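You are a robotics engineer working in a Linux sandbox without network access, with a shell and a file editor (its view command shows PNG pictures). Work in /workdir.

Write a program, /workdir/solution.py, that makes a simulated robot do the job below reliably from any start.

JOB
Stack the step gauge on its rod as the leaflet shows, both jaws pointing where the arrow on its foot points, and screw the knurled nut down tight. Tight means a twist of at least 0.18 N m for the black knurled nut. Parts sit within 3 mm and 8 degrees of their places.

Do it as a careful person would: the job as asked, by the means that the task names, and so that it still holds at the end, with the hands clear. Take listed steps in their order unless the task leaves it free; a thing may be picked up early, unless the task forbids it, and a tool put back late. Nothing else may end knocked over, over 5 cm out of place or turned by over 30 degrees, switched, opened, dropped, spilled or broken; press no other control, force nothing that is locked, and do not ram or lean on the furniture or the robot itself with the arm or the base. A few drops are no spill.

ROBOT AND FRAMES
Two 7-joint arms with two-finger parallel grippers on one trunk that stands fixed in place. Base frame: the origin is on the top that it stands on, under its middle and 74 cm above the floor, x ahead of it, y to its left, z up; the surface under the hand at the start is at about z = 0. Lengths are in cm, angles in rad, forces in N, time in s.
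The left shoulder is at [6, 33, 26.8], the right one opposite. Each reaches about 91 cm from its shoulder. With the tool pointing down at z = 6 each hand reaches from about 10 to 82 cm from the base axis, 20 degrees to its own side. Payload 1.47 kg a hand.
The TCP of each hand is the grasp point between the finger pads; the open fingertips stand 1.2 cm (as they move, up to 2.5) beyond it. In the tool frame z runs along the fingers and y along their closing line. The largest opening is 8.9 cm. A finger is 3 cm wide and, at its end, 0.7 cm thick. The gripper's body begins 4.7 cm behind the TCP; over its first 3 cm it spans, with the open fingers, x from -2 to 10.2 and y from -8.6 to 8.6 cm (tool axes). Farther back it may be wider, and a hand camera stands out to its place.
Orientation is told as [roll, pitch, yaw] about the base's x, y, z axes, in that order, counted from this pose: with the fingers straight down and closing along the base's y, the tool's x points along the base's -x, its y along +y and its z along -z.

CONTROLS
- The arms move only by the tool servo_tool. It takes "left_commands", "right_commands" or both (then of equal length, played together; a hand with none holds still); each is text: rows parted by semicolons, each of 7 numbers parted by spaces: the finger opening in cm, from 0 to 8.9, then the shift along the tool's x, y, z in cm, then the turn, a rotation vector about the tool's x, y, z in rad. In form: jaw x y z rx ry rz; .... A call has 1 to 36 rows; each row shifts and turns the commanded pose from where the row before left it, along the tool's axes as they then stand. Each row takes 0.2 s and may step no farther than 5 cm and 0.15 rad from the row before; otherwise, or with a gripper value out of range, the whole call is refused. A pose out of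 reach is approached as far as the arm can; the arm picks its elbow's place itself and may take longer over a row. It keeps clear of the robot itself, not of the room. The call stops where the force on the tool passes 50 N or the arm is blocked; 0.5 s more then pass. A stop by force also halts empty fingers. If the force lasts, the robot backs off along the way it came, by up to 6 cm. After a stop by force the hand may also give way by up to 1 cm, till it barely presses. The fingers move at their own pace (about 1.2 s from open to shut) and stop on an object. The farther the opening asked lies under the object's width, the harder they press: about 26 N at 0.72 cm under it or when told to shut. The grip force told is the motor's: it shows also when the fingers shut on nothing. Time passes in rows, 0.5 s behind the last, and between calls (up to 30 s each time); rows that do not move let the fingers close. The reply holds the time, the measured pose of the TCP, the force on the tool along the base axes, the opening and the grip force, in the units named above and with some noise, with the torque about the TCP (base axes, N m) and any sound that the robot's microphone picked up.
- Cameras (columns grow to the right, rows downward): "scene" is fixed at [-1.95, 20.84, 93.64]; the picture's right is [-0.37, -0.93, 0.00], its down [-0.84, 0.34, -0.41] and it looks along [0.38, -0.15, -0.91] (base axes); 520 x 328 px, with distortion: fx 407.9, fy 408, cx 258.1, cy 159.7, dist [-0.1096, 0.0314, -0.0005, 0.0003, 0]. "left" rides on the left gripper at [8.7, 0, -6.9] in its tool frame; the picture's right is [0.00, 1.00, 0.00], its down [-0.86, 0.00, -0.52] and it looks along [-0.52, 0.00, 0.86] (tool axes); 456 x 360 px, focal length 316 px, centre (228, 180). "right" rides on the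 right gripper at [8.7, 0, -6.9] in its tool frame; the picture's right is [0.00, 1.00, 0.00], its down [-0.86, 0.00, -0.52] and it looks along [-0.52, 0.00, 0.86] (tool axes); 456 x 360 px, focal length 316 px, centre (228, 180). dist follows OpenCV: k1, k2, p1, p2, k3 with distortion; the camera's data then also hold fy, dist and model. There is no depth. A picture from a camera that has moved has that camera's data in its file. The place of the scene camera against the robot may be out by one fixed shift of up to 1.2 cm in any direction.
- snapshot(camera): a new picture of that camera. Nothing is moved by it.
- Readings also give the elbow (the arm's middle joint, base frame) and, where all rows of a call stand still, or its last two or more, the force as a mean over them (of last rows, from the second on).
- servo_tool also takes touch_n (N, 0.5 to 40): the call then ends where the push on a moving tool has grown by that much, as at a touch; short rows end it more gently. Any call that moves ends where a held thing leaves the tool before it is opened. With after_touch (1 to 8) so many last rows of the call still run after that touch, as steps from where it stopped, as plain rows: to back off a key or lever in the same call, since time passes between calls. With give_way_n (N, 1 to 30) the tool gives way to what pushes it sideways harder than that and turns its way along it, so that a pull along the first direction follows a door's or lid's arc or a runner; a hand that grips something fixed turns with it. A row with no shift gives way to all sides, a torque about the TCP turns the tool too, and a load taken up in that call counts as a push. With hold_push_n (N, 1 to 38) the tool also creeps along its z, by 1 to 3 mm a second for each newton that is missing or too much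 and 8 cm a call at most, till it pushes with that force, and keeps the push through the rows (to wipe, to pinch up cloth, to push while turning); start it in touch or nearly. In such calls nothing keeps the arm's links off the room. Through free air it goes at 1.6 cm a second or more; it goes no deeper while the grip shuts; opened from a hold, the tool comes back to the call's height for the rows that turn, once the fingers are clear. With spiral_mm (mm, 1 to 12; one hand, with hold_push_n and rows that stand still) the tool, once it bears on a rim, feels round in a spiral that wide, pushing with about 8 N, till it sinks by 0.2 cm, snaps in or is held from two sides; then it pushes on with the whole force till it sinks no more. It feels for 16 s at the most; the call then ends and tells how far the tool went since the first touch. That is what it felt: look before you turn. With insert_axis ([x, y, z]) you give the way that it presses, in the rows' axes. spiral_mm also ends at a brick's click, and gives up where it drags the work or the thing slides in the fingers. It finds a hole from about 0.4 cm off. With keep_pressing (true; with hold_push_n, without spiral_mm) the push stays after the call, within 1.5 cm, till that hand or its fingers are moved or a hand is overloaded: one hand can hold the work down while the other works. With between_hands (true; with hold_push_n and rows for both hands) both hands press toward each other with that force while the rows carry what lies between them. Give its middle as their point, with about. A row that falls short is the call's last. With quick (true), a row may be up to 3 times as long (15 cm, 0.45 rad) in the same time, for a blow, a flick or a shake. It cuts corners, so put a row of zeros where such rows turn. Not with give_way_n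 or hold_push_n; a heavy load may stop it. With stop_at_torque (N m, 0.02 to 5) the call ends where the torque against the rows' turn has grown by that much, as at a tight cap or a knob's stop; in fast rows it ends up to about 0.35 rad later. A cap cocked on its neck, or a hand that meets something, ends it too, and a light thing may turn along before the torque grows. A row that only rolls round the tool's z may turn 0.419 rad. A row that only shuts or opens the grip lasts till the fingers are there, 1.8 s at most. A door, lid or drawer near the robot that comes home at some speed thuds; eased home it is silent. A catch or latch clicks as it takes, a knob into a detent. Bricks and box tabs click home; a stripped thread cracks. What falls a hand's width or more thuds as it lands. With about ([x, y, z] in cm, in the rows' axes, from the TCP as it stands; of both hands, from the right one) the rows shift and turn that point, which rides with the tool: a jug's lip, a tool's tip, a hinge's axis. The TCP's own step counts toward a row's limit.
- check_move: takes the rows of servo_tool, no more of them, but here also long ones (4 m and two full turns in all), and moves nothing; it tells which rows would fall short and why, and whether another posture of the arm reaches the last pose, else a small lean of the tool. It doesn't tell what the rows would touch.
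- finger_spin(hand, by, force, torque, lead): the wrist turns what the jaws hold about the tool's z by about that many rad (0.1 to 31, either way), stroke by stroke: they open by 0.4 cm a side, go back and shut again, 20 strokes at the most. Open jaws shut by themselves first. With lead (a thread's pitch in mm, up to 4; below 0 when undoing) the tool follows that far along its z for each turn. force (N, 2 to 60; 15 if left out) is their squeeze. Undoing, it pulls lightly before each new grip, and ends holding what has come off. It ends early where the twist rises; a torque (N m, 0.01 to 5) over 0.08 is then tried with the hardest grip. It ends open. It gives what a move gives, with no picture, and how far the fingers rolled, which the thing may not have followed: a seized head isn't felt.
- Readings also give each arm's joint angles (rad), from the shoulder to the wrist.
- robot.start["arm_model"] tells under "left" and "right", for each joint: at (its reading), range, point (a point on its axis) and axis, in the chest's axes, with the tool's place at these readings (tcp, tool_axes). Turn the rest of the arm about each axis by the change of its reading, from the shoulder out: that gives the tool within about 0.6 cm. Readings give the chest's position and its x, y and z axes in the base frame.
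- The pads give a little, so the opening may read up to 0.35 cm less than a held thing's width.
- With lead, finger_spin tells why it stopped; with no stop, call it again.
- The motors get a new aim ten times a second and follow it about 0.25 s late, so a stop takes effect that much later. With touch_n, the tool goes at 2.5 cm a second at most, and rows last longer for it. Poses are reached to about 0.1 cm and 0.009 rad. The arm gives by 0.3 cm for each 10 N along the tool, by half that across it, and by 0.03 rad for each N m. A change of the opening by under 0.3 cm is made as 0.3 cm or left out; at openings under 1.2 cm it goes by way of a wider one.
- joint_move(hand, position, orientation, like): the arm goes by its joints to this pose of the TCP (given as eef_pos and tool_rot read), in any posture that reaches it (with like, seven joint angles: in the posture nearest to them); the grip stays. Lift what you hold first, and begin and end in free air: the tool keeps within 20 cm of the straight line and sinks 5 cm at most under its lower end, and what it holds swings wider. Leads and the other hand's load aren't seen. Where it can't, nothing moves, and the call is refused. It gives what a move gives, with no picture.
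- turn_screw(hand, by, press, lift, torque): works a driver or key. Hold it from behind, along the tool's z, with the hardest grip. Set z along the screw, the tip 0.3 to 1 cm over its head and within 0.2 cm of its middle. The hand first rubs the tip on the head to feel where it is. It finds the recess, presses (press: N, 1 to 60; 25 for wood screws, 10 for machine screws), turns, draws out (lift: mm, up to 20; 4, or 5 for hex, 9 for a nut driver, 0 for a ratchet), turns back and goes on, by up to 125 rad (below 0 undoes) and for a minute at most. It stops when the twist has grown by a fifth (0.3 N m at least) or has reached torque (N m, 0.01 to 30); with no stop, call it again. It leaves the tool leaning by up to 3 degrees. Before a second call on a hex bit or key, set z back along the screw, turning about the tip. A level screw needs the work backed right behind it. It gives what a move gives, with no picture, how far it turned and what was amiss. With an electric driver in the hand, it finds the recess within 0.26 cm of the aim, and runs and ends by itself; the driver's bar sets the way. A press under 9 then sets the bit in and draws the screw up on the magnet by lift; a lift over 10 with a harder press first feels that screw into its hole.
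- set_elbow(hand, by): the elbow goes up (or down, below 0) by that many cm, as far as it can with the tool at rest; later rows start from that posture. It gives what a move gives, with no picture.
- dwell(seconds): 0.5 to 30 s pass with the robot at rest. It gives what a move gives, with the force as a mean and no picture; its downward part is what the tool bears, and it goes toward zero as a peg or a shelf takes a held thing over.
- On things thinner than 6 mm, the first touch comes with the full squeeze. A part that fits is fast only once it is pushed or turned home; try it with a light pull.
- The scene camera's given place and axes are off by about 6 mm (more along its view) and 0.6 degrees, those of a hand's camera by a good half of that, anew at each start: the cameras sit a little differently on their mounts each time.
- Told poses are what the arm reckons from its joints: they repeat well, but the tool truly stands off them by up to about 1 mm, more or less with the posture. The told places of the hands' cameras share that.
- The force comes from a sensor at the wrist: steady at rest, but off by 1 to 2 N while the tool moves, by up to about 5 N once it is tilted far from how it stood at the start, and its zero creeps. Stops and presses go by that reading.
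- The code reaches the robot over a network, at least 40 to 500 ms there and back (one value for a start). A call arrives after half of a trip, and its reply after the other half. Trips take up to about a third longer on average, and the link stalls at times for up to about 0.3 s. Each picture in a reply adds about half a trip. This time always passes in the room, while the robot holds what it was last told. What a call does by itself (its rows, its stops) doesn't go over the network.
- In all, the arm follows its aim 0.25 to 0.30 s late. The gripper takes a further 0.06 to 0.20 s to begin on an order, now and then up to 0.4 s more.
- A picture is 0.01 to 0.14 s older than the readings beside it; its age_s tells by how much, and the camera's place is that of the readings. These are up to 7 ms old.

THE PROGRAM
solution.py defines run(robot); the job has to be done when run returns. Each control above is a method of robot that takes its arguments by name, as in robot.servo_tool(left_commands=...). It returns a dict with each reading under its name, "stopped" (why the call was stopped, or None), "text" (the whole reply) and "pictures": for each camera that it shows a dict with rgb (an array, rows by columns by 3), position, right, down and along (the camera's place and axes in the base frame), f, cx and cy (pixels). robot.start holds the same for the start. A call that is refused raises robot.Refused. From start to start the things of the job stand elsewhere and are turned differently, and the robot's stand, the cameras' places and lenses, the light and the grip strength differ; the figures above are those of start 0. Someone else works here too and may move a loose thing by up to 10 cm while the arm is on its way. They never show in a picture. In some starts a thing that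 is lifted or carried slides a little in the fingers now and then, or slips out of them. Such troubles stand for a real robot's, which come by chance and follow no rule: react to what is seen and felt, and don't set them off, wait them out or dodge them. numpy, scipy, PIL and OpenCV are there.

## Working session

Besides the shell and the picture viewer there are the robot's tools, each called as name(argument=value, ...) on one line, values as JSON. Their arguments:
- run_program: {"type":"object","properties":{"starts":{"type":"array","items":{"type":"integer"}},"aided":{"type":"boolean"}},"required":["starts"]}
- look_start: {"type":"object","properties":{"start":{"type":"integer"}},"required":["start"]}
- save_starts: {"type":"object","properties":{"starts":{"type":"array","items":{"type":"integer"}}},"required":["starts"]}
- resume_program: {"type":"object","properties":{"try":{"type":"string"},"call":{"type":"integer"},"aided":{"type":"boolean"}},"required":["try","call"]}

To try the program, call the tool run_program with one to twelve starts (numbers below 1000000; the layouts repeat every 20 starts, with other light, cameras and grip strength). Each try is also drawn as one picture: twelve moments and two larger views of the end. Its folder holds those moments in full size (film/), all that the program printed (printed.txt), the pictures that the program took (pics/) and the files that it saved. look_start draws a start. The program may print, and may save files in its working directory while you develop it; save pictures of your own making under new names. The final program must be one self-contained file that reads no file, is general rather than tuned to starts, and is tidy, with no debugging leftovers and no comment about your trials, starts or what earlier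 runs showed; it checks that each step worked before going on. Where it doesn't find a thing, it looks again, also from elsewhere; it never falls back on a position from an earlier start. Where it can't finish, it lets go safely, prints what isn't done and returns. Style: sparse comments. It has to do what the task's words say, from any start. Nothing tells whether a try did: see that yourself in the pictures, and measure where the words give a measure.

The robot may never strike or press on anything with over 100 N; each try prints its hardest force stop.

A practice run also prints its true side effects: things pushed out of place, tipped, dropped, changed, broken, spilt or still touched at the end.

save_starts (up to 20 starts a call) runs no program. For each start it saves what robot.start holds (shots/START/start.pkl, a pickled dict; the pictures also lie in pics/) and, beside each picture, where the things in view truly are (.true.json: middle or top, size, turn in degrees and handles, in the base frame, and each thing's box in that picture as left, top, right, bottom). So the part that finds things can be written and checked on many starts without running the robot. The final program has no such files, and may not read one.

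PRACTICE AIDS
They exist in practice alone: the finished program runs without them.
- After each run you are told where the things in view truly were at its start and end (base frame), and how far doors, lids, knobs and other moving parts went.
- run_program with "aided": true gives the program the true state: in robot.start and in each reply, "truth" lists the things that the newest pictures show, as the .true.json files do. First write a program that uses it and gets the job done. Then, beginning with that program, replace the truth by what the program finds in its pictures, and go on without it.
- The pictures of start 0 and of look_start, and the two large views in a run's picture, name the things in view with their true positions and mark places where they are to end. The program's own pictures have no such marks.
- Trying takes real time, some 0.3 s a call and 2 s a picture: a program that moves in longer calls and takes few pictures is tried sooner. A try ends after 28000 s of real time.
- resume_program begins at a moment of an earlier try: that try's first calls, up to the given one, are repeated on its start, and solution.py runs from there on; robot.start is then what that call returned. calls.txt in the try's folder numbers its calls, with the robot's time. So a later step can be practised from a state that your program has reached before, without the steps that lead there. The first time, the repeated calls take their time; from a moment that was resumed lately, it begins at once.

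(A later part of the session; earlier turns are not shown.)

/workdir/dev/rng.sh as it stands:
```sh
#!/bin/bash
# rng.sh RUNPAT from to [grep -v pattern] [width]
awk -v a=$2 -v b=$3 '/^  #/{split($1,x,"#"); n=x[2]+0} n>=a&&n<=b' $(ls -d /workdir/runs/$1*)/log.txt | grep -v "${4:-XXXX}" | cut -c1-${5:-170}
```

run_program(starts=[311,312,313,314,315,316,317,318,319,327,322,328], aided=false)

```text
start 311: the program ran to its end; ended at 1481 s after 782 calls; force stops 0; side effects: none; picture: runs/030_start311/film.png
truly, at the start (base frame, cm): step gauge foot middle [25.3, 2.9, 7.3], turned -105.0 degrees; tall steel stacking block middle [17.3, 30.3, 1.2], turned 100.0 degrees; measuring jaw middle [31.7, -14.4, 2.3], turned 12.0 degrees; white ceramic stacking block middle [33.7, 37.6, 1.2], turned -8.0 degrees; grey carbide stacking block middle [33.6, 30.2, 2.3], turned 38.0 degrees; measuring jaw middle [21.6, -18.9, 2.3], turned -179.0 degrees; short steel stacking block middle [23.7, 25.0, 2.5], turned 108.0 degrees; blue thrust collar middle [31.9, -21.4, 2.3], turned 106.0 degrees; black knurled nut middle [22.3, -28.9, 1.2], turned 171.0 degrees; step gauge leaflet middle [52.9, 2.1, 13.3], turned -92.0 degrees; beige step gauge board middle [29.3, -18.5, 0.9], turned -80.0 degrees; grey step gauge board middle [29.6, 26.2, 0.9], turned -79.0 degrees
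truly, at the end (base frame, cm): step gauge foot middle [25.3, 2.9, 7.3], turned -105.0 degrees; tall steel stacking block middle [25.2, 2.9, 3.7], turned 75.0 degrees; measuring jaw middle [25.8, 4.8, 5.7], turned -105.0 degrees; white ceramic stacking block middle [25.2, 2.9, 7.2], turned 162.0 degrees; grey carbide stacking block middle [25.2, 2.9, 8.7], turned -16.0 degrees; measuring jaw middle [25.8, 4.8, 9.7], turned -105.0 degrees; short steel stacking block middle [25.2, 2.9, 10.9], turned 165.0 degrees; blue thrust collar middle [25.2, 2.9, 12.2], turned -156.0 degrees; black knurled nut middle [25.3, 2.9, 13.5], turned 87.0 degrees; yellow polishing cloth middle [5.0, -68.3, 1.9], its own corners [[-0.5, -68.5, 0.1], [5.0, -76.5, 0.1], [10.1, -76.2, 0.5], [3.9, -54.4, 0.1]], 27% lying open

start 312: the program ran to its end; ended at 902 s after 526 calls; force stops 0; side effects: none; picture: runs/030_start312/film.png
truly, at the start (base frame, cm): step gauge foot middle [27.1, -7.1, 7.3], turned 173.0 degrees; tall steel stacking block middle [19.5, 15.8, 3.3], turned 166.0 degrees; measuring jaw middle [32.7, -17.1, 2.3], turned -124.0 degrees; white ceramic stacking block middle [30.6, 4.5, 1.0], turned -177.0 degrees; grey carbide stacking block middle [34.9, 9.0, 1.3], turned 21.0 degrees; measuring jaw middle [24.9, -24.6, 2.3], turned -107.0 degrees; short steel stacking block middle [35.0, 19.6, 1.2], turned 116.0 degrees; blue thrust collar middle [31.2, -33.6, 1.1], turned -171.0 degrees; black knurled nut middle [35.6, -23.1, 2.6], turned 42.0 degrees; step gauge leaflet middle [53.8, -16.6, 13.3], turned -91.0 degrees; grey step gauge board middle [25.6, 16.8, 0.9], turned -82.0 degrees; beige step gauge board middle [31.5, -24.8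, 0.9], turned -80.0 degrees
truly, at the end (base frame, cm): step gauge foot middle [27.1, -7.2, 7.3], turned 173.0 degrees; tall steel stacking block middle [27.1, -7.1, 3.7], turned -97.0 degrees; measuring jaw middle [29.0, -7.4, 9.7], turned 174.0 degrees; white ceramic stacking block middle [27.1, -7.2, 7.2], turned 83.0 degrees; grey carbide stacking block middle [27.1, -7.2, 8.7], turned -7.0 degrees; measuring jaw middle [29.0, -7.3, 5.7], turned 174.0 degrees; short steel stacking block middle [27.1, -7.2, 10.9], turned -7.0 degrees; blue thrust collar middle [27.1, -7.2, 12.2], turned -161.0 degrees; black knurled nut middle [27.1, -7.2, 13.5], turned -22.0 degrees; yellow polishing cloth middle [5.0, -78.3, 1.9], its own corners [[-0.5, -78.5, 0.1], [5.0, -86.5, 0.1], [10.1, -86.2, 0.5], [3.9, -64.4, 0.1]], 27% lying open

start 313: the program ran to its end; ended at 1041 s after 570 calls; force stops 0; side effects: none; picture: runs/030_start313/film.png
truly, at the start (base frame, cm): step gauge foot middle [34.3, -1.9, 7.3], turned -172.0 degrees; tall steel stacking block middle [36.1, 11.1, 3.3], turned -28.0 degrees; measuring jaw middle [43.5, -12.8, 2.0], turned -25.0 degrees; white ceramic stacking block middle [26.0, 24.7, 2.8], turned -156.0 degrees; grey carbide stacking block middle [26.2, 10.7, 2.3], turned 5.0 degrees; measuring jaw middle [31.3, -16.4, 2.3], turned 164.0 degrees; short steel stacking block middle [37.1, 17.0, 2.6], turned -24.0 degrees; blue thrust collar middle [35.7, -26.9, 2.3], turned 66.0 degrees; black knurled nut middle [39.6, -19.9, 2.6], turned 73.0 degrees; beige step gauge board middle [34.0, -19.8, 0.9], turned -97.0 degrees; step gauge leaflet middle [59.4, -5.0, 13.3], turned -91.0 degrees; grey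 step gauge board middle [30.6, 17.2, 0.9], turned -99.0 degrees
truly, at the end (base frame, cm): step gauge foot middle [34.3, -1.9, 7.3], turned -172.0 degrees; tall steel stacking block middle [34.3, -2.0, 3.7], turned 8.0 degrees; measuring jaw middle [36.3, -1.7, 9.7], turned -172.0 degrees; white ceramic stacking block middle [34.4, -1.9, 7.2], turned 8.0 degrees; measuring jaw middle [36.3, -1.7, 5.7], turned -172.0 degrees; short steel stacking block middle [34.3, -1.9, 10.9], turned -81.0 degrees; black knurled nut middle [34.3, -1.9, 13.5], turned -105.0 degrees; yellow polishing cloth middle [10.0, -73.3, 1.9], its own corners [[4.5, -73.5, 0.1], [10.0, -81.5, 0.1], [15.1, -81.2, 0.5], [8.9, -59.4, 0.1]], 27% lying open

start 314: the program ran to its end; ended at 1535 s after 793 calls; force stops 0; side effects: none; picture: runs/030_start314/film.png
truly, at the start (base frame, cm): step gauge foot middle [23.6, -12.5, 7.3], turned 6.0 degrees; tall steel stacking block middle [29.0, 12.1, 3.3], turned -43.0 degrees; measuring jaw middle [31.7, -24.3, 2.1], turned 14.0 degrees; white ceramic stacking block middle [20.6, -4.0, 1.2], turned -26.0 degrees; grey carbide stacking block middle [23.5, 7.5, 2.3], turned -167.0 degrees; measuring jaw middle [19.3, -26.2, 2.3], turned -15.0 degrees; short steel stacking block middle [15.2, 0.0, 1.2], turned 168.0 degrees; blue thrust collar middle [22.7, -35.8, 2.3], turned 19.0 degrees; black knurled nut middle [18.4, -37.0, 2.6], turned -65.0 degrees; step gauge leaflet middle [47.9, -10.6, 13.3], turned -87.0 degrees; grey step gauge board middle [23.8, 6.4, 0.9], turned -120.0 degrees; beige step gauge board middle [24.5, -29.9, 0.9], turned -74.0 degrees; sample carton middle [82.0, -54.0, 15.5],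 turned 0.0 degrees
truly, at the end (base frame, cm): step gauge foot middle [23.6, -12.5, 7.3], turned 6.0 degrees; tall steel stacking block middle [23.7, -12.5, 3.7], turned 7.0 degrees; measuring jaw middle [21.7, -12.7, 9.7], turned 7.0 degrees; white ceramic stacking block middle [23.7, -12.5, 7.2], turned 96.0 degrees; grey carbide stacking block middle [23.6, -12.5, 8.7], turned 7.0 degrees; measuring jaw middle [21.7, -12.7, 5.7], turned 6.0 degrees; short steel stacking block middle [23.6, -12.5, 10.9], turned 7.0 degrees; blue thrust collar middle [23.6, -12.5, 12.2], turned -59.0 degrees; black knurled nut middle [23.6, -12.5, 13.5], turned -140.0 degrees

start 315: the program ran to its end; ended at 942 s after 527 calls; force stops 0; side effects: none; picture: runs/030_start315/film.png
truly, at the start (base frame, cm): step gauge foot middle [30.1, -0.2, 7.3], turned -90.0 degrees; tall steel stacking block middle [41.8, 24.9, 1.2], turned -146.0 degrees; measuring jaw middle [40.1, -22.0, 2.3], turned -48.0 degrees; white ceramic stacking block middle [23.3, 22.9, 2.8], turned -113.0 degrees; grey carbide stacking block middle [37.9, 11.5, 1.2], turned -143.0 degrees; measuring jaw middle [32.3, -14.2, 2.3], turned -150.0 degrees; short steel stacking block middle [32.9, 21.2, 2.6], turned -55.0 degrees; blue thrust collar middle [39.2, -27.9, 2.3], turned -136.0 degrees; black knurled nut middle [28.1, -31.2, 0.8], turned 112.0 degrees; step gauge leaflet middle [59.4, 0.3, 13.3], turned -89.0 degrees; grey step gauge board middle [31.4, 19.4, 0.9], turned -68.0 degrees; beige step gauge board middle [35.3, -23.9, 0.9], turned -113.0 degrees
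truly, at the end (base frame, cm): step gauge foot middle [30.1, -0.2, 7.3], turned -90.0 degrees; measuring jaw middle [30.1, 1.7, 5.7], turned -91.0 degrees; measuring jaw middle [30.1, 1.7, 9.7], turned -90.0 degrees; short steel stacking block middle [30.0, -0.3, 10.9], turned 180.0 degrees; black knurled nut middle [30.1, -0.2, 13.5], turned 146.0 degrees; yellow polishing cloth middle [10.0, -73.3, 1.9], its own corners [[4.5, -73.5, 0.1], [10.0, -81.5, 0.1], [15.1, -81.2, 0.5], [8.9, -59.4, 0.1]], 27% lying open

start 316: the program ran to its end; ended at 975 s after 537 calls; force stops 0; side effects: none; picture: runs/030_start316/film.png
truly, at the start (base frame, cm): step gauge foot middle [27.9, -9.2, 7.3], turned 13.0 degrees; tall steel stacking block middle [26.5, 15.0, 3.3], turned -143.0 degrees; measuring jaw middle [38.4, -25.0, 2.3], turned 81.0 degrees; white ceramic stacking block middle [26.4, 23.5, 2.8], turned 159.0 degrees; grey carbide stacking block middle [35.8, 19.7, 2.3], turned -61.0 degrees; measuring jaw middle [23.9, -32.3, 2.3], turned 44.0 degrees; short steel stacking block middle [38.7, 12.4, 1.2], turned 178.0 degrees; blue thrust collar middle [41.7, -35.3, 0.5], turned 59.0 degrees; black knurled nut middle [31.8, -24.2, 2.6], turned 89.0 degrees; step gauge leaflet middle [53.5, -16.2, 13.3], turned -85.0 degrees; grey step gauge board middle [29.4, 16.0, 0.9], turned -118.0 degrees; beige step gauge board middle [31.4, -28.3, 0.9], turned -98.0 degrees; lot scanner power button middle [83.0, -26.5, 14.8], slid to -0.0 (shut 0.0, open 0.3)
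truly, at the end (base frame, cm): step gauge foot middle [27.9, -9.2, 7.3], turned 12.0 degrees; tall steel stacking block middle [27.9, -9.3, 3.7], turned 102.0 degrees; measuring jaw middle [26.0, -9.7, 5.7], turned 13.0 degrees; white ceramic stacking block middle [27.9, -9.2, 7.2], turned 101.0 degrees; grey carbide stacking block middle [27.9, -9.3, 8.7], turned 12.0 degrees; measuring jaw middle [26.0, -9.7, 9.7], turned 13.0 degrees; short steel stacking block middle [28.0, -9.3, 10.9], turned 102.0 degrees; blue thrust collar middle [27.9, -9.3, 12.2], turned 83.0 degrees; black knurled nut middle [27.9, -9.2, 13.5], turned -66.0 degrees; yellow polishing cloth middle [5.0, -78.3, 1.9], its own corners [[-0.5, -78.5, 0.1], [5.0, -86.5, 0.1], [10.1, -86.2, 0.5], [3.9, -64.4, 0.1]], 27% lying open
truly, parts that move: lot scanner power button slides from 0 (shut) to 3 (open) mm: -0 at the start, -0 to -0 on the way, -0 at the end

start 317: the program ran to its end; ended at 1204 s after 651 calls; force stops 0; side effects: none; picture: runs/030_start317/film.png
truly, at the start (base frame, cm): step gauge foot middle [34.7, 1.3, 7.3], turned 7.0 degrees; tall steel stacking block middle [30.9, 17.4, 3.3], turned -152.0 degrees; measuring jaw middle [41.1, -12.6, 2.3], turned -30.0 degrees; white ceramic stacking block middle [38.0, 28.3, 1.2], turned -59.0 degrees; grey carbide stacking block middle [24.3, 15.0, 2.3], turned -70.0 degrees; measuring jaw middle [29.0, -11.8, 2.3], turned 135.0 degrees; short steel stacking block middle [27.0, 30.9, 1.2], turned 8.0 degrees; blue thrust collar middle [30.7, -25.7, 2.3], turned 87.0 degrees; black knurled nut middle [24.4, -19.5, 1.4], turned 86.0 degrees; beige step gauge board middle [34.3, -18.3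, 0.9], turned -96.0 degrees; grey step gauge board middle [29.2, 21.6, 0.9], turned -66.0 degrees; step gauge leaflet middle [57.7, 9.3, 13.3], turned -92.0 degrees
truly, at the end (base frame, cm): step gauge foot middle [34.7, 1.3, 7.3], turned 7.0 degrees; tall steel stacking block middle [34.7, 1.3, 3.7], turned -173.0 degrees; measuring jaw middle [32.7, 1.0, 5.7], turned 7.0 degrees; white ceramic stacking block middle [34.7, 1.3, 7.2], turned -173.0 degrees; grey carbide stacking block middle [34.7, 1.3, 8.7], turned -83.0 degrees; measuring jaw middle [32.7, 1.1, 9.7], turned 6.0 degrees; short steel stacking block middle [34.7, 1.3, 10.9], turned 97.0 degrees; blue thrust collar middle [34.7, 1.3, 12.2], turned -33.0 degrees; black knurled nut middle [34.7, 1.3, 13.5], turned 101.0 degrees; yellow polishing cloth middle [10.0, -68.3, 1.9], its own corners [[4.5, -68.5, 0.1], [10.0, -76.5, 0.1], [15.1, -76.2, 0.5], [8.9, -54.4, 0.1]], 27% lying open

start 318: the program ran to its end; ended at 978 s after 570 calls; force stops 0; side effects: none; picture: runs/030_start318/film.png
truly, at the start (base frame, cm): step gauge foot middle [29.2, 10.0, 7.3], turned -88.0 degrees; tall steel stacking block middle [36.9, 18.5, 1.2], turned 173.0 degrees; measuring jaw middle [40.1, -12.1, 2.3], turned -109.0 degrees; white ceramic stacking block middle [27.5, 18.9, 1.2], turned 172.0 degrees; grey carbide stacking block middle [43.6, 27.0, 1.2], turned 68.0 degrees; measuring jaw middle [32.6, -4.2, 2.3], turned -122.0 degrees; short steel stacking block middle [35.8, 39.8, 1.2], turned -24.0 degrees; blue thrust collar middle [37.2, -24.8, 0.5], turned 139.0 degrees; black knurled nut middle [33.6, -19.6, 2.6], turned -108.0 degrees; grey step gauge board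 middle [33.6, 29.4, 0.9], turned -91.0 degrees; step gauge leaflet middle [58.3, 11.3, 13.3], turned -92.0 degrees; beige step gauge board middle [35.0, -13.0, 0.9], turned -109.0 degrees
truly, at the end (base frame, cm): step gauge foot middle [29.2, 10.0, 7.3], turned -88.0 degrees; tall steel stacking block middle [29.2, 10.0, 3.7], turned 92.0 degrees; measuring jaw middle [29.2, 12.0, 9.7], turned -89.0 degrees; white ceramic stacking block middle [29.2, 10.0, 7.2], turned -88.0 degrees; grey carbide stacking block middle [29.2, 10.0, 8.7], turned 91.0 degrees; measuring jaw middle [29.1, 11.9, 5.7], turned -88.0 degrees; short steel stacking block middle [29.2, 10.0, 10.9], turned 1.0 degrees; blue thrust collar middle [29.2, 9.9, 12.2], turned -121.0 degrees; black knurled nut middle [29.2, 10.0, 13.5], turned -136.0 degrees; yellow polishing cloth middle [10.0, -63.3, 1.9], its own corners [[4.5, -63.5, 0.1], [10.0, -71.5, 0.1], [15.1, -71.2, 0.5], [8.9, -49.4, 0.1]], 27% lying open

start 319: the program ran to its end; ended at 963 s after 468 calls; force stops 0; side effects: none; picture: runs/030_start319/film.png
truly, at the start (base frame, cm): step gauge foot middle [35.5, -6.0, 7.3], turned 14.0 degrees; tall steel stacking block middle [33.6, 19.0, 3.3], turned -86.0 degrees; measuring jaw middle [38.1, -24.3, 2.3], turned -40.0 degrees; white ceramic stacking block middle [38.6, 14.7, 2.8], turned -26.0 degrees; grey carbide stacking block middle [23.5, 9.0, 0.5], turned 50.0 degrees; measuring jaw middle [32.3, -17.5, 2.3], turned 72.0 degrees; short steel stacking block middle [40.8, 6.8, 0.8], turned 165.0 degrees; blue thrust collar middle [40.0, -30.2, 2.3], turned 159.0 degrees; black knurled nut middle [25.7, -27.2, 2.6], turned 9.0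 degrees; step gauge leaflet middle [58.0, -1.8, 13.3], turned -97.0 degrees; grey step gauge board middle [33.2, 17.4, 0.9], turned -97.0 degrees; beige step gauge board middle [32.9, -24.7, 0.9], turned -97.0 degrees
truly, at the end (base frame, cm): step gauge foot middle [35.5, -6.0, 7.3], turned 14.0 degrees; measuring jaw middle [33.6, -6.5, 5.7], turned 14.0 degrees; measuring jaw middle [33.6, -6.5, 9.7], turned 15.0 degrees; short steel stacking block middle [35.5, -6.0, 10.9], turned -166.0 degrees; blue thrust collar middle [35.5, -6.0, 12.2], turned -101.0 degrees; black knurled nut middle [35.5, -6.0, 13.5], turned -78.0 degrees; yellow polishing cloth middle [10.0, -78.3, 1.9], its own corners [[4.5, -78.5, 0.1], [10.0, -86.5, 0.1], [15.1, -86.2, 0.5], [8.9, -64.4, 0.1]], 27% lying open

start 327: the program ran to its end; ended at 1314 s after 652 calls; force stops 0; side effects: none; picture: runs/030_start327/film.png
truly, at the start (base frame, cm): step gauge foot middle [21.2, 2.8, 7.3], turned -111.0 degrees; tall steel stacking block middle [29.0, 29.5, 3.3], turned -167.0 degrees; measuring jaw middle [36.4, -22.5, 1.5], turned 110.0 degrees; white ceramic stacking block middle [20.4, 29.7, 2.8], turned -51.0 degrees; grey carbide stacking block middle [27.0, 16.0, 1.2], turned -111.0 degrees; measuring jaw middle [24.2, -24.4, 0.5], turned -175.0 degrees; short steel stacking block middle [38.4, 27.6, 0.8], turned 113.0 degrees; blue thrust collar middle [27.0, -13.8, 2.3], turned 116.0 degrees; black knurled nut middle [32.7, -11.3, 2.6], turned -101.0 degrees; step gauge leaflet middle [50.1, 10.2, 13.3], turned -89.0 degrees; beige step gauge board middle [26.8, -15.0, 0.9], turned -86.0 degrees; grey step gauge board middle [27.4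, 25.1, 0.9], turned -87.0 degrees
truly, at the end (base frame, cm): step gauge foot middle [21.2, 2.8, 7.3], turned -111.0 degrees; tall steel stacking block middle [21.2, 2.8, 3.7], turned 69.0 degrees; measuring jaw middle [21.9, 4.7, 9.7], turned -111.0 degrees; white ceramic stacking block middle [21.3, 2.8, 7.2], turned 160.0 degrees; grey carbide stacking block middle [21.2, 2.9, 8.7], turned 159.0 degrees; measuring jaw middle [21.9, 4.7, 5.7], turned -111.0 degrees; short steel stacking block middle [21.3, 2.8, 10.9], turned 69.0 degrees; blue thrust collar middle [21.2, 2.8, 12.2], turned -27.0 degrees; black knurled nut middle [21.2, 2.8, 13.5], turned 69.0 degrees; yellow polishing cloth middle [5.0, -68.3, 1.9], its own corners [[-0.5, -68.5, 0.1], [5.0, -76.5, 0.1], [10.1, -76.2, 0.5], [3.9, -54.4, 0.1]], 27% lying open

start 322: the program ran to its end; ended at 1118 s after 575 calls; force stops 0; side effects: none; picture: runs/030_start322/film.png
truly, at the start (base frame, cm): step gauge foot middle [34.0, 1.3, 7.3], turned 5.0 degrees; tall steel stacking block middle [40.6, 29.3, 3.3], turned 43.0 degrees; measuring jaw middle [37.6, -11.1, 2.3], turned -73.0 degrees; white ceramic stacking block middle [44.6, 16.6, 1.2], turned 59.0 degrees; grey carbide stacking block middle [24.8, 14.1, 1.3], turned 51.0 degrees; measuring jaw middle [28.0, -10.9, 2.3], turned 99.0 degrees; short steel stacking block middle [34.7, 28.6, 2.5], turned -73.0 degrees; blue thrust collar middle [35.4, -23.7, 2.3], turned -101.0 degrees; black knurled nut middle [22.7, -20.1, 1.4], turned 79.0 degrees; step gauge leaflet middle [58.0, -4.9, 13.3], turned -96.0 degrees; beige step gauge board middle [34.6, -15.5, 0.9], turned -107.0 degrees; grey step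 gauge board middle [33.6, 22.6, 0.9], turned -93.0 degrees
truly, at the end (base frame, cm): step gauge foot middle [34.0, 1.3, 7.3], turned 5.0 degrees; tall steel stacking block middle [34.0, 1.2, 3.7], turned 95.0 degrees; measuring jaw middle [32.0, 1.1, 5.7], turned 6.0 degrees; white ceramic stacking block middle [34.0, 1.3, 7.2], turned 5.0 degrees; grey carbide stacking block middle [33.9, 1.3, 8.7], turned -85.0 degrees; measuring jaw middle [32.0, 1.1, 9.7], turned 6.0 degrees; short steel stacking block middle [33.9, 1.3, 10.9], turned 95.0 degrees; blue thrust collar middle [34.0, 1.3, 12.2], turned -64.0 degrees; black knurled nut middle [34.0, 1.3, 13.5], turned -79.0 degrees; yellow polishing cloth middle [10.1, -68.3, 1.9], its own corners [[4.5, -68.5, 0.1], [10.0, -76.5, 0.1], [15.1, -76.2, 0.5], [9.0, -54.4, 0.1]], 27% lying open

start 328: the program ran to its end; ended at 1057 s after 561 calls; force stops 0; side effects: none; picture: runs/030_start328/film.png
truly, at the start (base frame, cm): step gauge foot middle [29.4, 2.1, 7.3], turned -132.0 degrees; tall steel stacking block middle [29.7, 28.2, 3.3], turned 13.0 degrees; measuring jaw middle [30.3, -24.1, 2.3], turned -144.0 degrees; white ceramic stacking block middle [21.3, 18.3, 1.9], turned -120.0 degrees; grey carbide stacking block middle [32.0, 34.4, 2.3], turned -57.0 degrees; measuring jaw middle [19.7, -19.1, 1.9], turned 173.0 degrees; short steel stacking block middle [39.6, 23.6, 1.2], turned 62.0 degrees; blue thrust collar middle [29.3, -14.2, 2.3], turned 33.0 degrees; black knurled nut middle [19.0, -25.3, 1.3], turned 87.0 degrees; grey step gauge board middle [29.0, 26.7, 0.9], turned -77.0 degrees; step gauge leaflet middle [52.1, -3.9, 13.3], turned -97.0 degrees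; beige step gauge board middle [28.8, -17.9, 0.9], turned -94.0 degrees
truly, at the end (base frame, cm): step gauge foot middle [29.4, 2.1, 7.3], turned -133.0 degrees; tall steel stacking block middle [29.4, 2.2, 3.7], turned -132.0 degrees; measuring jaw middle [30.7, 3.6, 5.7], turned -132.0 degrees; white ceramic stacking block middle [29.4, 2.1, 7.2], turned 48.0 degrees; grey carbide stacking block middle [29.4, 2.1, 8.7], turned -42.0 degrees; measuring jaw middle [30.7, 3.6, 9.7], turned -133.0 degrees; short steel stacking block middle [29.4, 2.1, 10.9], turned 138.0 degrees; blue thrust collar middle [29.4, 2.1, 12.2], turned -160.0 degrees; black knurled nut middle [29.4, 2.1, 13.5], turned -148.0 degrees; yellow polishing cloth middle [5.1, -68.3, 1.9], its own corners [[-0.5, -68.5, 0.1], [5.0, -76.5, 0.1], [10.1, -76.2, 0.5], [4.0, -54.4, 0.1]], 27% lying open
```

```bash
cd /workdir; python3 dev/sm.py 030 | cut -c1-520; for d in runs/030*; do echo $d $(cat $d/printed.txt) $(grep -o "torque asked[^;]*" $d/log.txt | tail -1); done; for s in 313 315 319; do grep "^sits" runs/030_start$s/log.txt | tail -8 | cut -c1-70 | tr '\n' ';'; echo; done; grep -i thud runs/029*/log.txt runs/030*/log.txt | cut -c1-400
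```

```text
311 SURVEY | 30L60 M R s ok | jawR0. !#170[20 mm ceramic block is not where it was] SURVEY | 20L60. | 10L10 M !#280[10 mm carbide block has slipped out] SURVEY | 10L0 M (2.94 0.09) !#361[10 mm carbide block stops 2.9 cm off its seat] M (2.89 0.13) !#390[10 mm carbide block stops 2.9 cm off its seat] L0 | 10L0 !#415[10 mm carbide block has slipped out] SURVEY | 10L0 M SLID#476 s ok | jawR0. | 15L30 M R s ok | collarR0. | nutR39 L60 | nutR0. END 8 124.073110894
312 SURVEY R | 30L30. | jawL0. | 20L-20. | 10L48. | jawR0. | 15L60. | collarL10 L60 | collarL0. | nutR0. END 8 63.433236115
313 SURVEY | 30L30. | jawR0. | 20L-20. | 10L0 M SLID#214 s ok | jawR7 !#259[jaw has slipped out] SURVEY | jawR0 L0 | jawR60 L-10 | jawR0 M SLID#362 s ok | 15L0. | collarR0. | nutR0. END 8 77.683200351
314 SURVEY | 30L20 M SLID#59 s ok | jawL-10 L-10 | jawL0. | 20L60. | 10L0. | jawL20 SLID#302 L-10 | jawL0. | 15R60 !#382[15 mm steel block has slipped out] SURVEY | 15L50 !#440[15 mm steel block has slipped out] SURVEY | 15L40 L-20 | 15L0. | collarR20. | nutR30 M !#620[nut has slipped out] SURVEY | nutR0 L0 | nutL-10 L60 | nutL0. END 8 129.374593271
315 SURVEY | 30L-30 L60 | 30L30. | jawR0. | 20L-20. | 10L50 L-20 | 10L0. | jawR0. | 15L0. | collarR0. | nutR30. END 8 76.216072473
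316 SURVEY | 30L30. | jawR20 L20 | jawR0. R | 20L-20. | 10L0. | jawR0. | 15L-20 L60 | 15L0. | collarR0. | nutR0. END 8 70.748937508
317 SURVEY !#45[30 mm steel block is not where it was] SURVEY | 30L30. | jawR0. | 20R60 M SLID#223 s ok | 10L0. | jawR0. | 15L50 L-30 !#382[15 mm steel block has slipped out] SURVEY | 15L0. | collarL0. R | nutL-10 L60 R | nutR10. END 8 109.224092602
318 SURVEY | 30L50 L-30 | 30L20. | jawR0. | 20L-10 L60 | 20R-20. | 10L10 L60 | 10L0. | jawR0. | 15L60. | collarR0. | nutR0. END 8 78.191032984
319 SURVEY | 30L30. | jawR0. | 20L-20. | 10L0. | jawR0. | 15L0. | collarR0. | nutR20. END 8 75.737271054
322 SURVEY | 30L30. | jawR0. | 20L60. | 10L47 M R s ok | jawR0 M SLID#279 s ok | 15L0. | collarR0 M !#380[collar has slipped out] SURVEY | collarR0. | nutR30 L30 | nutR60 M SLID#510 SLID#512 s ok END 8 85.60225338
327 SURVEY | 30L30 L30 | 30L20. | jawR20 L20 | jawR0. | 20L20. | 10L30 L-30 | 10L0. | jawR0 !#332[fingers missed jaw] SURVEY | jawR0 L0 | jawR-10 L60 | jawR0. | 15L0. | collarR0. | nutR0. END 8 91.451480912
328 SURVEY | 30L20. | jawR0. | 20L3. | 10L-10 SLID#215 M SLID#219 s ok | jawR35 L40 | jawR0 M SLID#293 s ok | 15L40 L-30 | 15L0. | collarR0. | nutR27 L60 | nutR0. END 8 68.777891241
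runs/030_start311 torque asked for {'fingers rolled': 1.972, 'strokes': 4}
runs/030_start312 torque asked for {'fingers rolled': 0.646, 'strokes': 2}
runs/030_start313 torque asked for {'fingers rolled': 0.646, 'strokes': 2}
runs/030_start314 torque asked for {'fingers rolled': 0.646, 'strokes': 2}
runs/030_start315 torque asked for {'fingers rolled': 0.716, 'strokes': 2}
runs/030_start316 torque asked for {'fingers rolled': 2.845, 'strokes': 5}
runs/030_start317 torque asked for {'fingers rolled': 0.646, 'strokes': 2}
runs/030_start318 torque asked for {'fingers rolled': 0.646, 'strokes': 2}
runs/030_start319 torque asked for {'fingers rolled': 0.646, 'strokes': 2}
runs/030_start322 torque asked for {'fingers rolled': 0.646, 'strokes': 2}
runs/030_start327 torque asked for {'fingers rolled': 1.222, 'strokes': 2}
runs/030_start328 torque asked for {'fingers rolled': 0.82, 'strokes': 2}
sits 30 mm steel block 0.01 0.5 share 0.68 [-0.01  0.    0.  ];sits jaw 0.07 0.5 share 0.68 [-0.04  0.06  0.  ];sits 20 mm ceramic block 0.06 1.3 share 0.89 [-0.04  0.05  0.  ];sits 10 mm carbide block 0.10 0.1 share 0.83 [-0.06  0.08  0.  ];sits jaw 0.06 0.4 share 0.69 [-0.06  0.02  0.  ];sits 15 mm steel block 0.09 0.7 share 0.70 [-0.09 -0.    0.  ];sits collar 0.17 0.0 share 0.70 [-0.09  0.15  0.  ];sits nut 0.09 0.0 share 0.86 [-0.06  0.06 -0.01];
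sits 30 mm steel block 0.08 2.5 share 0.70 [-0.04 -0.07  0.  ];sits jaw 0.03 0.6 share 0.76 [-0.   -0.03  0.  ];sits 20 mm ceramic block 0.06 0.7 share 0.91 [-0.03 -0.05  0.  ];sits 10 mm carbide block 0.12 0.2 share 0.85 [-0.1  -0.07  0.  ];sits jaw 0.10 0.0 share 0.74 [-0.04 -0.1   0.  ];sits 15 mm steel block 0.06 0.3 share 0.69 [-0.05 -0.03  0.  ];sits collar 0.10 0.0 share 0.72 [-0.07  0.07  0.  ];sits nut 0.05 0.0 share 0.79 [-0.02 -0.03 -0.04];
sits 30 mm steel block 0.06 0.4 share 0.78 [ 0.03 -0.05  0.  ];sits jaw 0.07 0.2 share 0.79 [ 0.06 -0.02  0.  ];sits 20 mm ceramic block 0.09 1.1 share 0.89 [ 0.08 -0.04  0.  ];sits 10 mm carbide block 0.17 0.7 share 0.82 [ 0.11 -0.13  0.  ];sits jaw 0.10 1.2 share 0.72 [ 0.1  -0.03  0.  ];sits 15 mm steel block 0.04 0.0 share 0.74 [-0.01 -0.04  0.  ];sits collar 0.00 0.0 share 0.70 [-0.  0.  0.];sits nut 0.08 0.0 share 0.82 [ 0.02 -0.01 -0.08];
runs/029_start302/log.txt:  #533 746s joint r [44.0, -38.58, 14.99] [-0.012, 1.044, 2.935] F [0.9, 0.3, -0.5] T [0.01, 0.04, -0.03] w 1.95 0.1 stopped (right hand): the held thing left the tool; the commanded pose is now the measured one {'heard': 'thud', 'stopped (right hand)': 'the held thing left the tool; the commanded pose is now the measured one'} dq 0.56
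runs/030_start314/log.txt:  #620 1085s joint r [25.91, -20.9, 23.78] [0.003, 0.531, 1.952] F [0.6, 0.1, -0.3] T [-0.06, 0.06, -0.04] w 1.92 0.1 stopped (right hand): the held thing left the tool; the commanded pose is now the measured one {'heard': 'thud', 'stopped (right hand)': 'the held thing left the tool; the commanded pose is now the measured one'} dq 0.60
runs/030_start317/log.txt:  #382 621s joint l [44.07, 41.0, 16.11] [0.026, -0.539, 1.714] F [-2.8, 0.3, -8.2] T [0.37, -0.11, -0.09] w 1.36 0.1 stopped (left hand): the held thing left the tool; the commanded pose is now the measured one {'heard': 'thud', 'stopped (left hand)': 'the held thing left the tool; the commanded pose is now the measured one'} dq 0.20
runs/030_start322/log.txt:  #380 622s joint r [33.38, -12.54, 19.32] [0.002, -0.004, -1.826] F [0.6, 0.0, 0.1] T [0.0, 0.09, 0.01] w 1.36 0.0 stopped (right hand): the held thing left the tool; the commanded pose is now the measured one {'heard': 'thud', 'stopped (right hand)': 'the held thing left the tool; the commanded pose is now the measured one'} dq 0.27
```

```bash
cd /workdir; export OMP_NUM_THREADS=1 OPENBLAS_NUM_THREADS=1; dev/rng.sh 030_start311 312 366 'servo\|joint' 170 | cut -c1-170; dev/rng.sh 030_start311 340 361 'feel\|down' 150 | tail -22; dev/rng.sh 030_start317 372 383 'xxx' 170
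```

```text
  #313 snapshot right
  #316 snapshot right
  #318 snapshot right
foot share 0.62
lens [array([0.15, 0.09, 0.28]), array([ 0.2 , -0.1 , -0.16])]
survey foot [25.17  2.87  7.3 ]  score 23.2 0.00
survey jaw [ 21.49 -18.93   2.3 ] t0 score 13.9 0.80
survey collar [ 31.75 -21.43   2.3 ] t0 score 8.4 0.88
survey 10 mm c [34.56 27.43  2.3 ] t0 score 10.6 0.78
survey 15 mm s [23.75 25.    2.55] t0 score 9.5 0.76
survey nut [ 22.13 -28.94   1.19] t41 score 6.8 0.75
  #324 snapshot left
  #326 snapshot left
inspect 10 mm c [34.59 27.43  2.3 ] t0 score 9.0 0.68 2 {'nut': -2.4, 'colla': -3.5, '15 mm': 5.7}
pick 10 mm carbide block left lean 0 [0.6 0.  2.2] 2.4 2.4
  #329 snapshot left
hover 10 mm c [34.6  27.43  2.3 ] t0 score 8.5 0.68 7.0 0.70 [ 0.03 -0.    0.  ]
  #333 snapshot left
taken 10 mm c [34.61 27.47  2.32] t0 score 9.3 0.83 329
  #335 snapshot left
DBG still 0.70
DBG moved 0.70 0.75
held 10 mm c [34.65 27.48  8.35] t0 score 0.0 0.00
place True lean -0 [25.81  2.69 10.87]
  #338 snapshot left
DBG still 0.61
DBG moved 0.57 0.68
held 10 mm c [25.17  2.88 17.59] t0 score 0.0 0.00
foot1 foot [25.31  2.89  7.3 ]  score 22.9 0.73 0.7270157505474124
foot foot [25.28  2.89  7.3 ]  score 23.2 0.00
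  #340 snapshot left
DBG still 0.58
DBG moved 0.59 0.66
held 10 mm c [25.28  2.94 16.08] t0 score 0.0 0.00
foot1 foot [25.28  2.93  7.3 ]  score 20.7 0.70 0.7033593035000826
foot foot [25.27  2.92  7.3 ]  score 23.2 0.00
search [0. 0. 0.]
  feel 6.65 6.64 [ 0.  -0.2 -0.1] [0. 0. 0.]
  feel 6.51 6.51 [ 0.1  0.  -0.1] [0. 0. 0.]
  feel 6.37 6.40 [0.1 0.  0. ] [0. 0. 0.]
  feel 6.23 6.18 [ 0.2 -0.3 -0.1] [0. 0. 0.]
  feel 6.10 6.03 [ 0.2 -0.2  0.2] [0. 0. 0.]
  feel 5.97 5.90 [ 0.2 -0.4  0.1] [0. 0. 0.]
  feel 5.83 5.77 [ 0.  -0.2 -0.1] [0. 0. 0.]
  feel 5.69 5.66 [ 0.1 -0.2 -0.1] [0. 0. 0.]
  feel 5.55 5.54 [ 0.  -0.3 -0.2] [0. 0. 0.]
  feel 5.41 5.43 [-0.1 -0.3  0.1] [0. 0. 0.]
  feel 5.28 5.26 [ 0.1 -0.1 -0.2] [0. 0. 0.]
  feel 5.14 5.17 [0.  0.1 0.2] [0. 0. 0.]
down 2.7 False [-0.5 -0.3  1. ] [0. 0. 0.]
  feel 2.93 2.95 [-0.3  0.2  0.7] [-0.01 -0.    0.  ]
  feel 2.82 2.94 [-0.6  0.7  2.8] [-0.01 -0.    0.  ]
  feel 2.76 2.94 [-1.4  2.1  5.3] [-0.03  0.02  0.  ]
  feel 2.79 2.94 [ 0.2 -0.4  3.9] [-0.06  0.07  0.  ]
  feel 2.77 2.94 [ 0.  -0.4  3.9] [-0.06  0.07  0.  ]
  feel 2.75 2.94 [ 0.3 -0.3  4. ] [-0.06  0.07  0.  ]
seated 2.94 [-0.06  0.07  0.  ]
TROUBLE the 10 mm carbide block stops 2.9 cm off its seat
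  #364 snapshot left
DBG still 0.61
DBG moved 0.60 0.72
held 10 mm c [25.25  2.97 19.42] t0 score 0.0 0.00
place True lean -0 [25.9   2.74 10.87]
search [0. 0. 0.]
  #343 631s servo l [25.85, 2.74, 17.49] [-0.002, -0.004, -0.269] F [-0.3, -0.1, -0.4] T [0.01, -0.04, 0.01] w 2.39 27.1   
  #344 632s servo l [25.86, 2.77, 17.36] [-0.002, -0.004, -0.269] F [-0.2, 0.1, -0.4] T [-0.02, -0.04, 0.02] w 2.39 27.6   
  #345 633s servo l [25.86, 2.76, 17.25] [-0.002, -0.004, -0.269] F [-0.2, 0.1, -0.3] T [-0.02, -0.04, 0.01] w 2.39 26.9   
  #346 634s servo l [25.86, 2.76, 17.03] [-0.002, -0.004, -0.269] F [-0.1, -0.2, -0.4] T [0.03, -0.01, 0.02] w 2.39 27.5   
  #347 635s servo l [25.87, 2.77, 16.88] [-0.002, -0.004, -0.269] F [-0.1, -0.1, -0.1] T [0.01, -0.03, 0.02] w 2.39 26.7   
  #348 636s servo l [25.85, 2.76, 16.75] [-0.002, -0.004, -0.269] F [-0.1, -0.3, -0.2] T [0.04, -0.04, 0.02] w 2.39 27.7   
  #349 637s servo l [25.83, 2.79, 16.62] [-0.002, -0.004, -0.269] F [-0.3, -0.1, -0.4] T [0.0, -0.06, 0.02] w 2.39 27.7   
  #350 638s servo l [25.84, 2.78, 16.51] [-0.002, -0.004, -0.269] F [-0.2, -0.1, -0.4] T [0.01, -0.04, 0.02] w 2.39 27.8   
  #351 638s servo l [25.83, 2.77, 16.39] [-0.002, -0.004, -0.269] F [-0.3, -0.2, -0.5] T [0.02, -0.06, 0.01] w 2.39 27.0   
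  #352 639s servo l [25.84, 2.79, 16.28] [-0.002, -0.004, -0.269] F [-0.4, -0.2, -0.2] T [0.02, -0.07, 0.01] w 2.39 26.9   
  #353 640s servo l [25.85, 2.8, 16.11] [-0.002, -0.004, -0.269] F [-0.2, 0.0, -0.5] T [0.0, -0.05, 0.02] w 2.39 27.5   
  #354 641s servo l [25.83, 2.81, 16.02] [-0.002, -0.004, -0.269] F [-0.3, 0.2, -0.1] T [-0.03, -0.04, 0.0] w 2.39 27.2   
  #355 644s servo l [25.83, 2.78, 13.78] [0.0, -0.004, -0.267] F [-0.8, -0.2, 0.7] T [0.08, -0.06, 0.02] w 2.39 27.4 stopped in row 7 (left hand): the
  #356 645s servo l [25.87, 2.76, 13.8] [-0.002, 0.009, -0.269] F [-0.6, 0.3, 0.4] T [0.02, -0.07, 0.0] w 2.39 27.6   
  #357 646s servo l [25.86, 2.76, 13.79] [0.0, 0.007, -0.267] F [-0.9, 0.8, 2.5] T [0.06, -0.07, 0.03] w 2.39 27.5   
  #358 647s servo l [25.86, 2.76, 13.79] [0.0, 0.007, -0.267] F [-1.7, 2.2, 5.0] T [0.05, -0.08, 0.04] w 2.39 27.3   
  #359 648s servo l [25.86, 2.76, 13.79] [-0.002, 0.005, -0.269] F [-0.1, -0.3, 3.6] T [0.07, -0.1, 0.01] w 2.39 27.4   
  #360 648s servo l [25.86, 2.76, 13.79] [-0.002, 0.004, -0.269] F [-0.3, -0.3, 3.6] T [0.07, -0.12, 0.01] w 2.39 27.3   
  #361 649s servo l [25.86, 2.76, 13.79] [-0.002, 0.004, -0.269] F [0.0, -0.2, 3.7] T [0.05, -0.08, 0.0] w 2.39 27.2   
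seated 2.94 [-0.06  0.07  0.  ]
TROUBLE the 10 mm carbide block stops 2.9 cm off its seat
  #372 snapshot left
hover 15 mm s [26.98 30.85  1.2 ] t90 score 6.9 0.73 6.1 0.79 [ 0.   -0.03  0.  ]
  #373 607s servo l [26.68, 32.79, 9.03] [0.005, 0.873, 1.728] F [0.8, 0.7, 0.4] T [0.0, 0.09, -0.17] w 3.17 0.1   
  #374 610s servo l [26.68, 32.82, 2.92] [0.005, 0.874, 1.728] F [0.7, 0.6, -0.4] T [-0.05, 0.06, -0.15] w 3.17 0.0   
  #375 612s servo l [26.72, 32.84, 2.91] [0.005, 0.875, 1.719] F [0.4, 0.8, 0.0] T [-0.08, 0.06, -0.14] w 2.4 27.8   
  #376 snapshot left
taken 15 mm s [27.   30.83  1.16] t90 score 8.1 0.94 246
  #377 615s servo l [26.66, 32.76, 8.95] [0.005, 0.875, 1.719] F [0.9, 0.8, -0.6] T [-0.05, 0.1, -0.18] w 2.4 27.3   
  #378 snapshot left
DBG still 0.73
held 15 mm s [26.95 30.76  7.19] t90 score 0.0 0.00
place False lean -30 [43.69 40.67  3.22]
  #379 616s joint l [38.66, 33.11, 23.09] [0.007, 0.874, 1.719] F [0.4, 0.7, -0.6] T [-0.03, 0.06, -0.14] w 2.4 27.3   dq 0.10
  #380 618s joint l [34.38, 37.3, 19.69] [0.368, 0.134, 1.775] F [0.3, 0.3, -0.5] T [-0.02, 0.03, -0.01] w 2.4 27.5   dq 0.04
  #381 620s joint l [43.72, 40.68, 23.02] [0.0, -0.524, 1.714] F [-0.3, 0.1, -1.3] T [0.03, -0.05, 0.0] w 2.4 28.0   dq 0.00
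  #382 621s joint l [44.07, 41.0, 16.11] [0.026, -0.539, 1.714] F [-2.8, 0.3, -8.2] T [0.37, -0.11, -0.09] w 1.36 0.1 stopped (left hand): the held thing left the tool; t
TROUBLE the 15 mm steel block has slipped out
  #383 623s servo l [44.59, 41.01, 16.72] [0.002, -0.538, 1.726] F [-0.1, 0.1, -0.4] T [0.02, -0.01, 0.01] w 8.83 0.2   
```

```bash
cd /workdir && ls && ls src dev && wc -l src/* solution.py && cat dev/build.py
```

```text
dev
pics
runs
shots
solution.py
src
start0
v
dev:
base.py
build.py
collect.py
data.py
exp1.py
exp2.py
exp3.py
exp4.py
exp5.py
fing.pkl
fix.pkl
h2.sh
harness.py
held.py
kin0.py
lg.sh
load.py
meas.py
mkworlds.py
ov.py
ov_held.py
parts0.pkl
parts1.pkl
pics.py
rng.sh
rp.py
sheet.py
sm.py
spy.py
src_013
src_014
src_017
src_018
src_022
src_029
t_align.py
t_bevel.py
t_close.py
t_fing.py
t_fing2.py
t_fix.py
t_flip.py
t_fresh.py
t_held.py
t_held.sh
t_held2.py
t_lens.py
t_lens2.py
t_one.py
t_open.py
t_palm.py
t_parts.py
t_plan.py
t_shape.py
t_truth.py
top.py
worlds.pkl

src:
00_head.py
10_shapes.py
20_view.py
22_find.py
30_arm.py
35_rig.py
40_plan.py
50_job.py
   129 src/00_head.py
   154 src/10_shapes.py
   219 src/20_view.py
   247 src/22_find.py
   155 src/30_arm.py
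   219 src/35_rig.py
   273 src/40_plan.py
   566 src/50_job.py
  2015 solution.py
  3977 total
import glob,sys,re
final='final' in sys.argv
s=''.join(open(f).read() for f in sorted(glob.glob('/workdir/src/*.py')))
if final: s=''.join(l for l in s.splitlines(True) if not l.rstrip().endswith('#D'))
else: s+='\n'+open('/workdir/dev/spy.py').read()+''.join('\n'+open(f).read() for f in sys.argv[1:])
compile(s,'solution.py','exec'); open('/workdir/solution.py','w').write(s); print(len(s.splitlines()),'lines')
```

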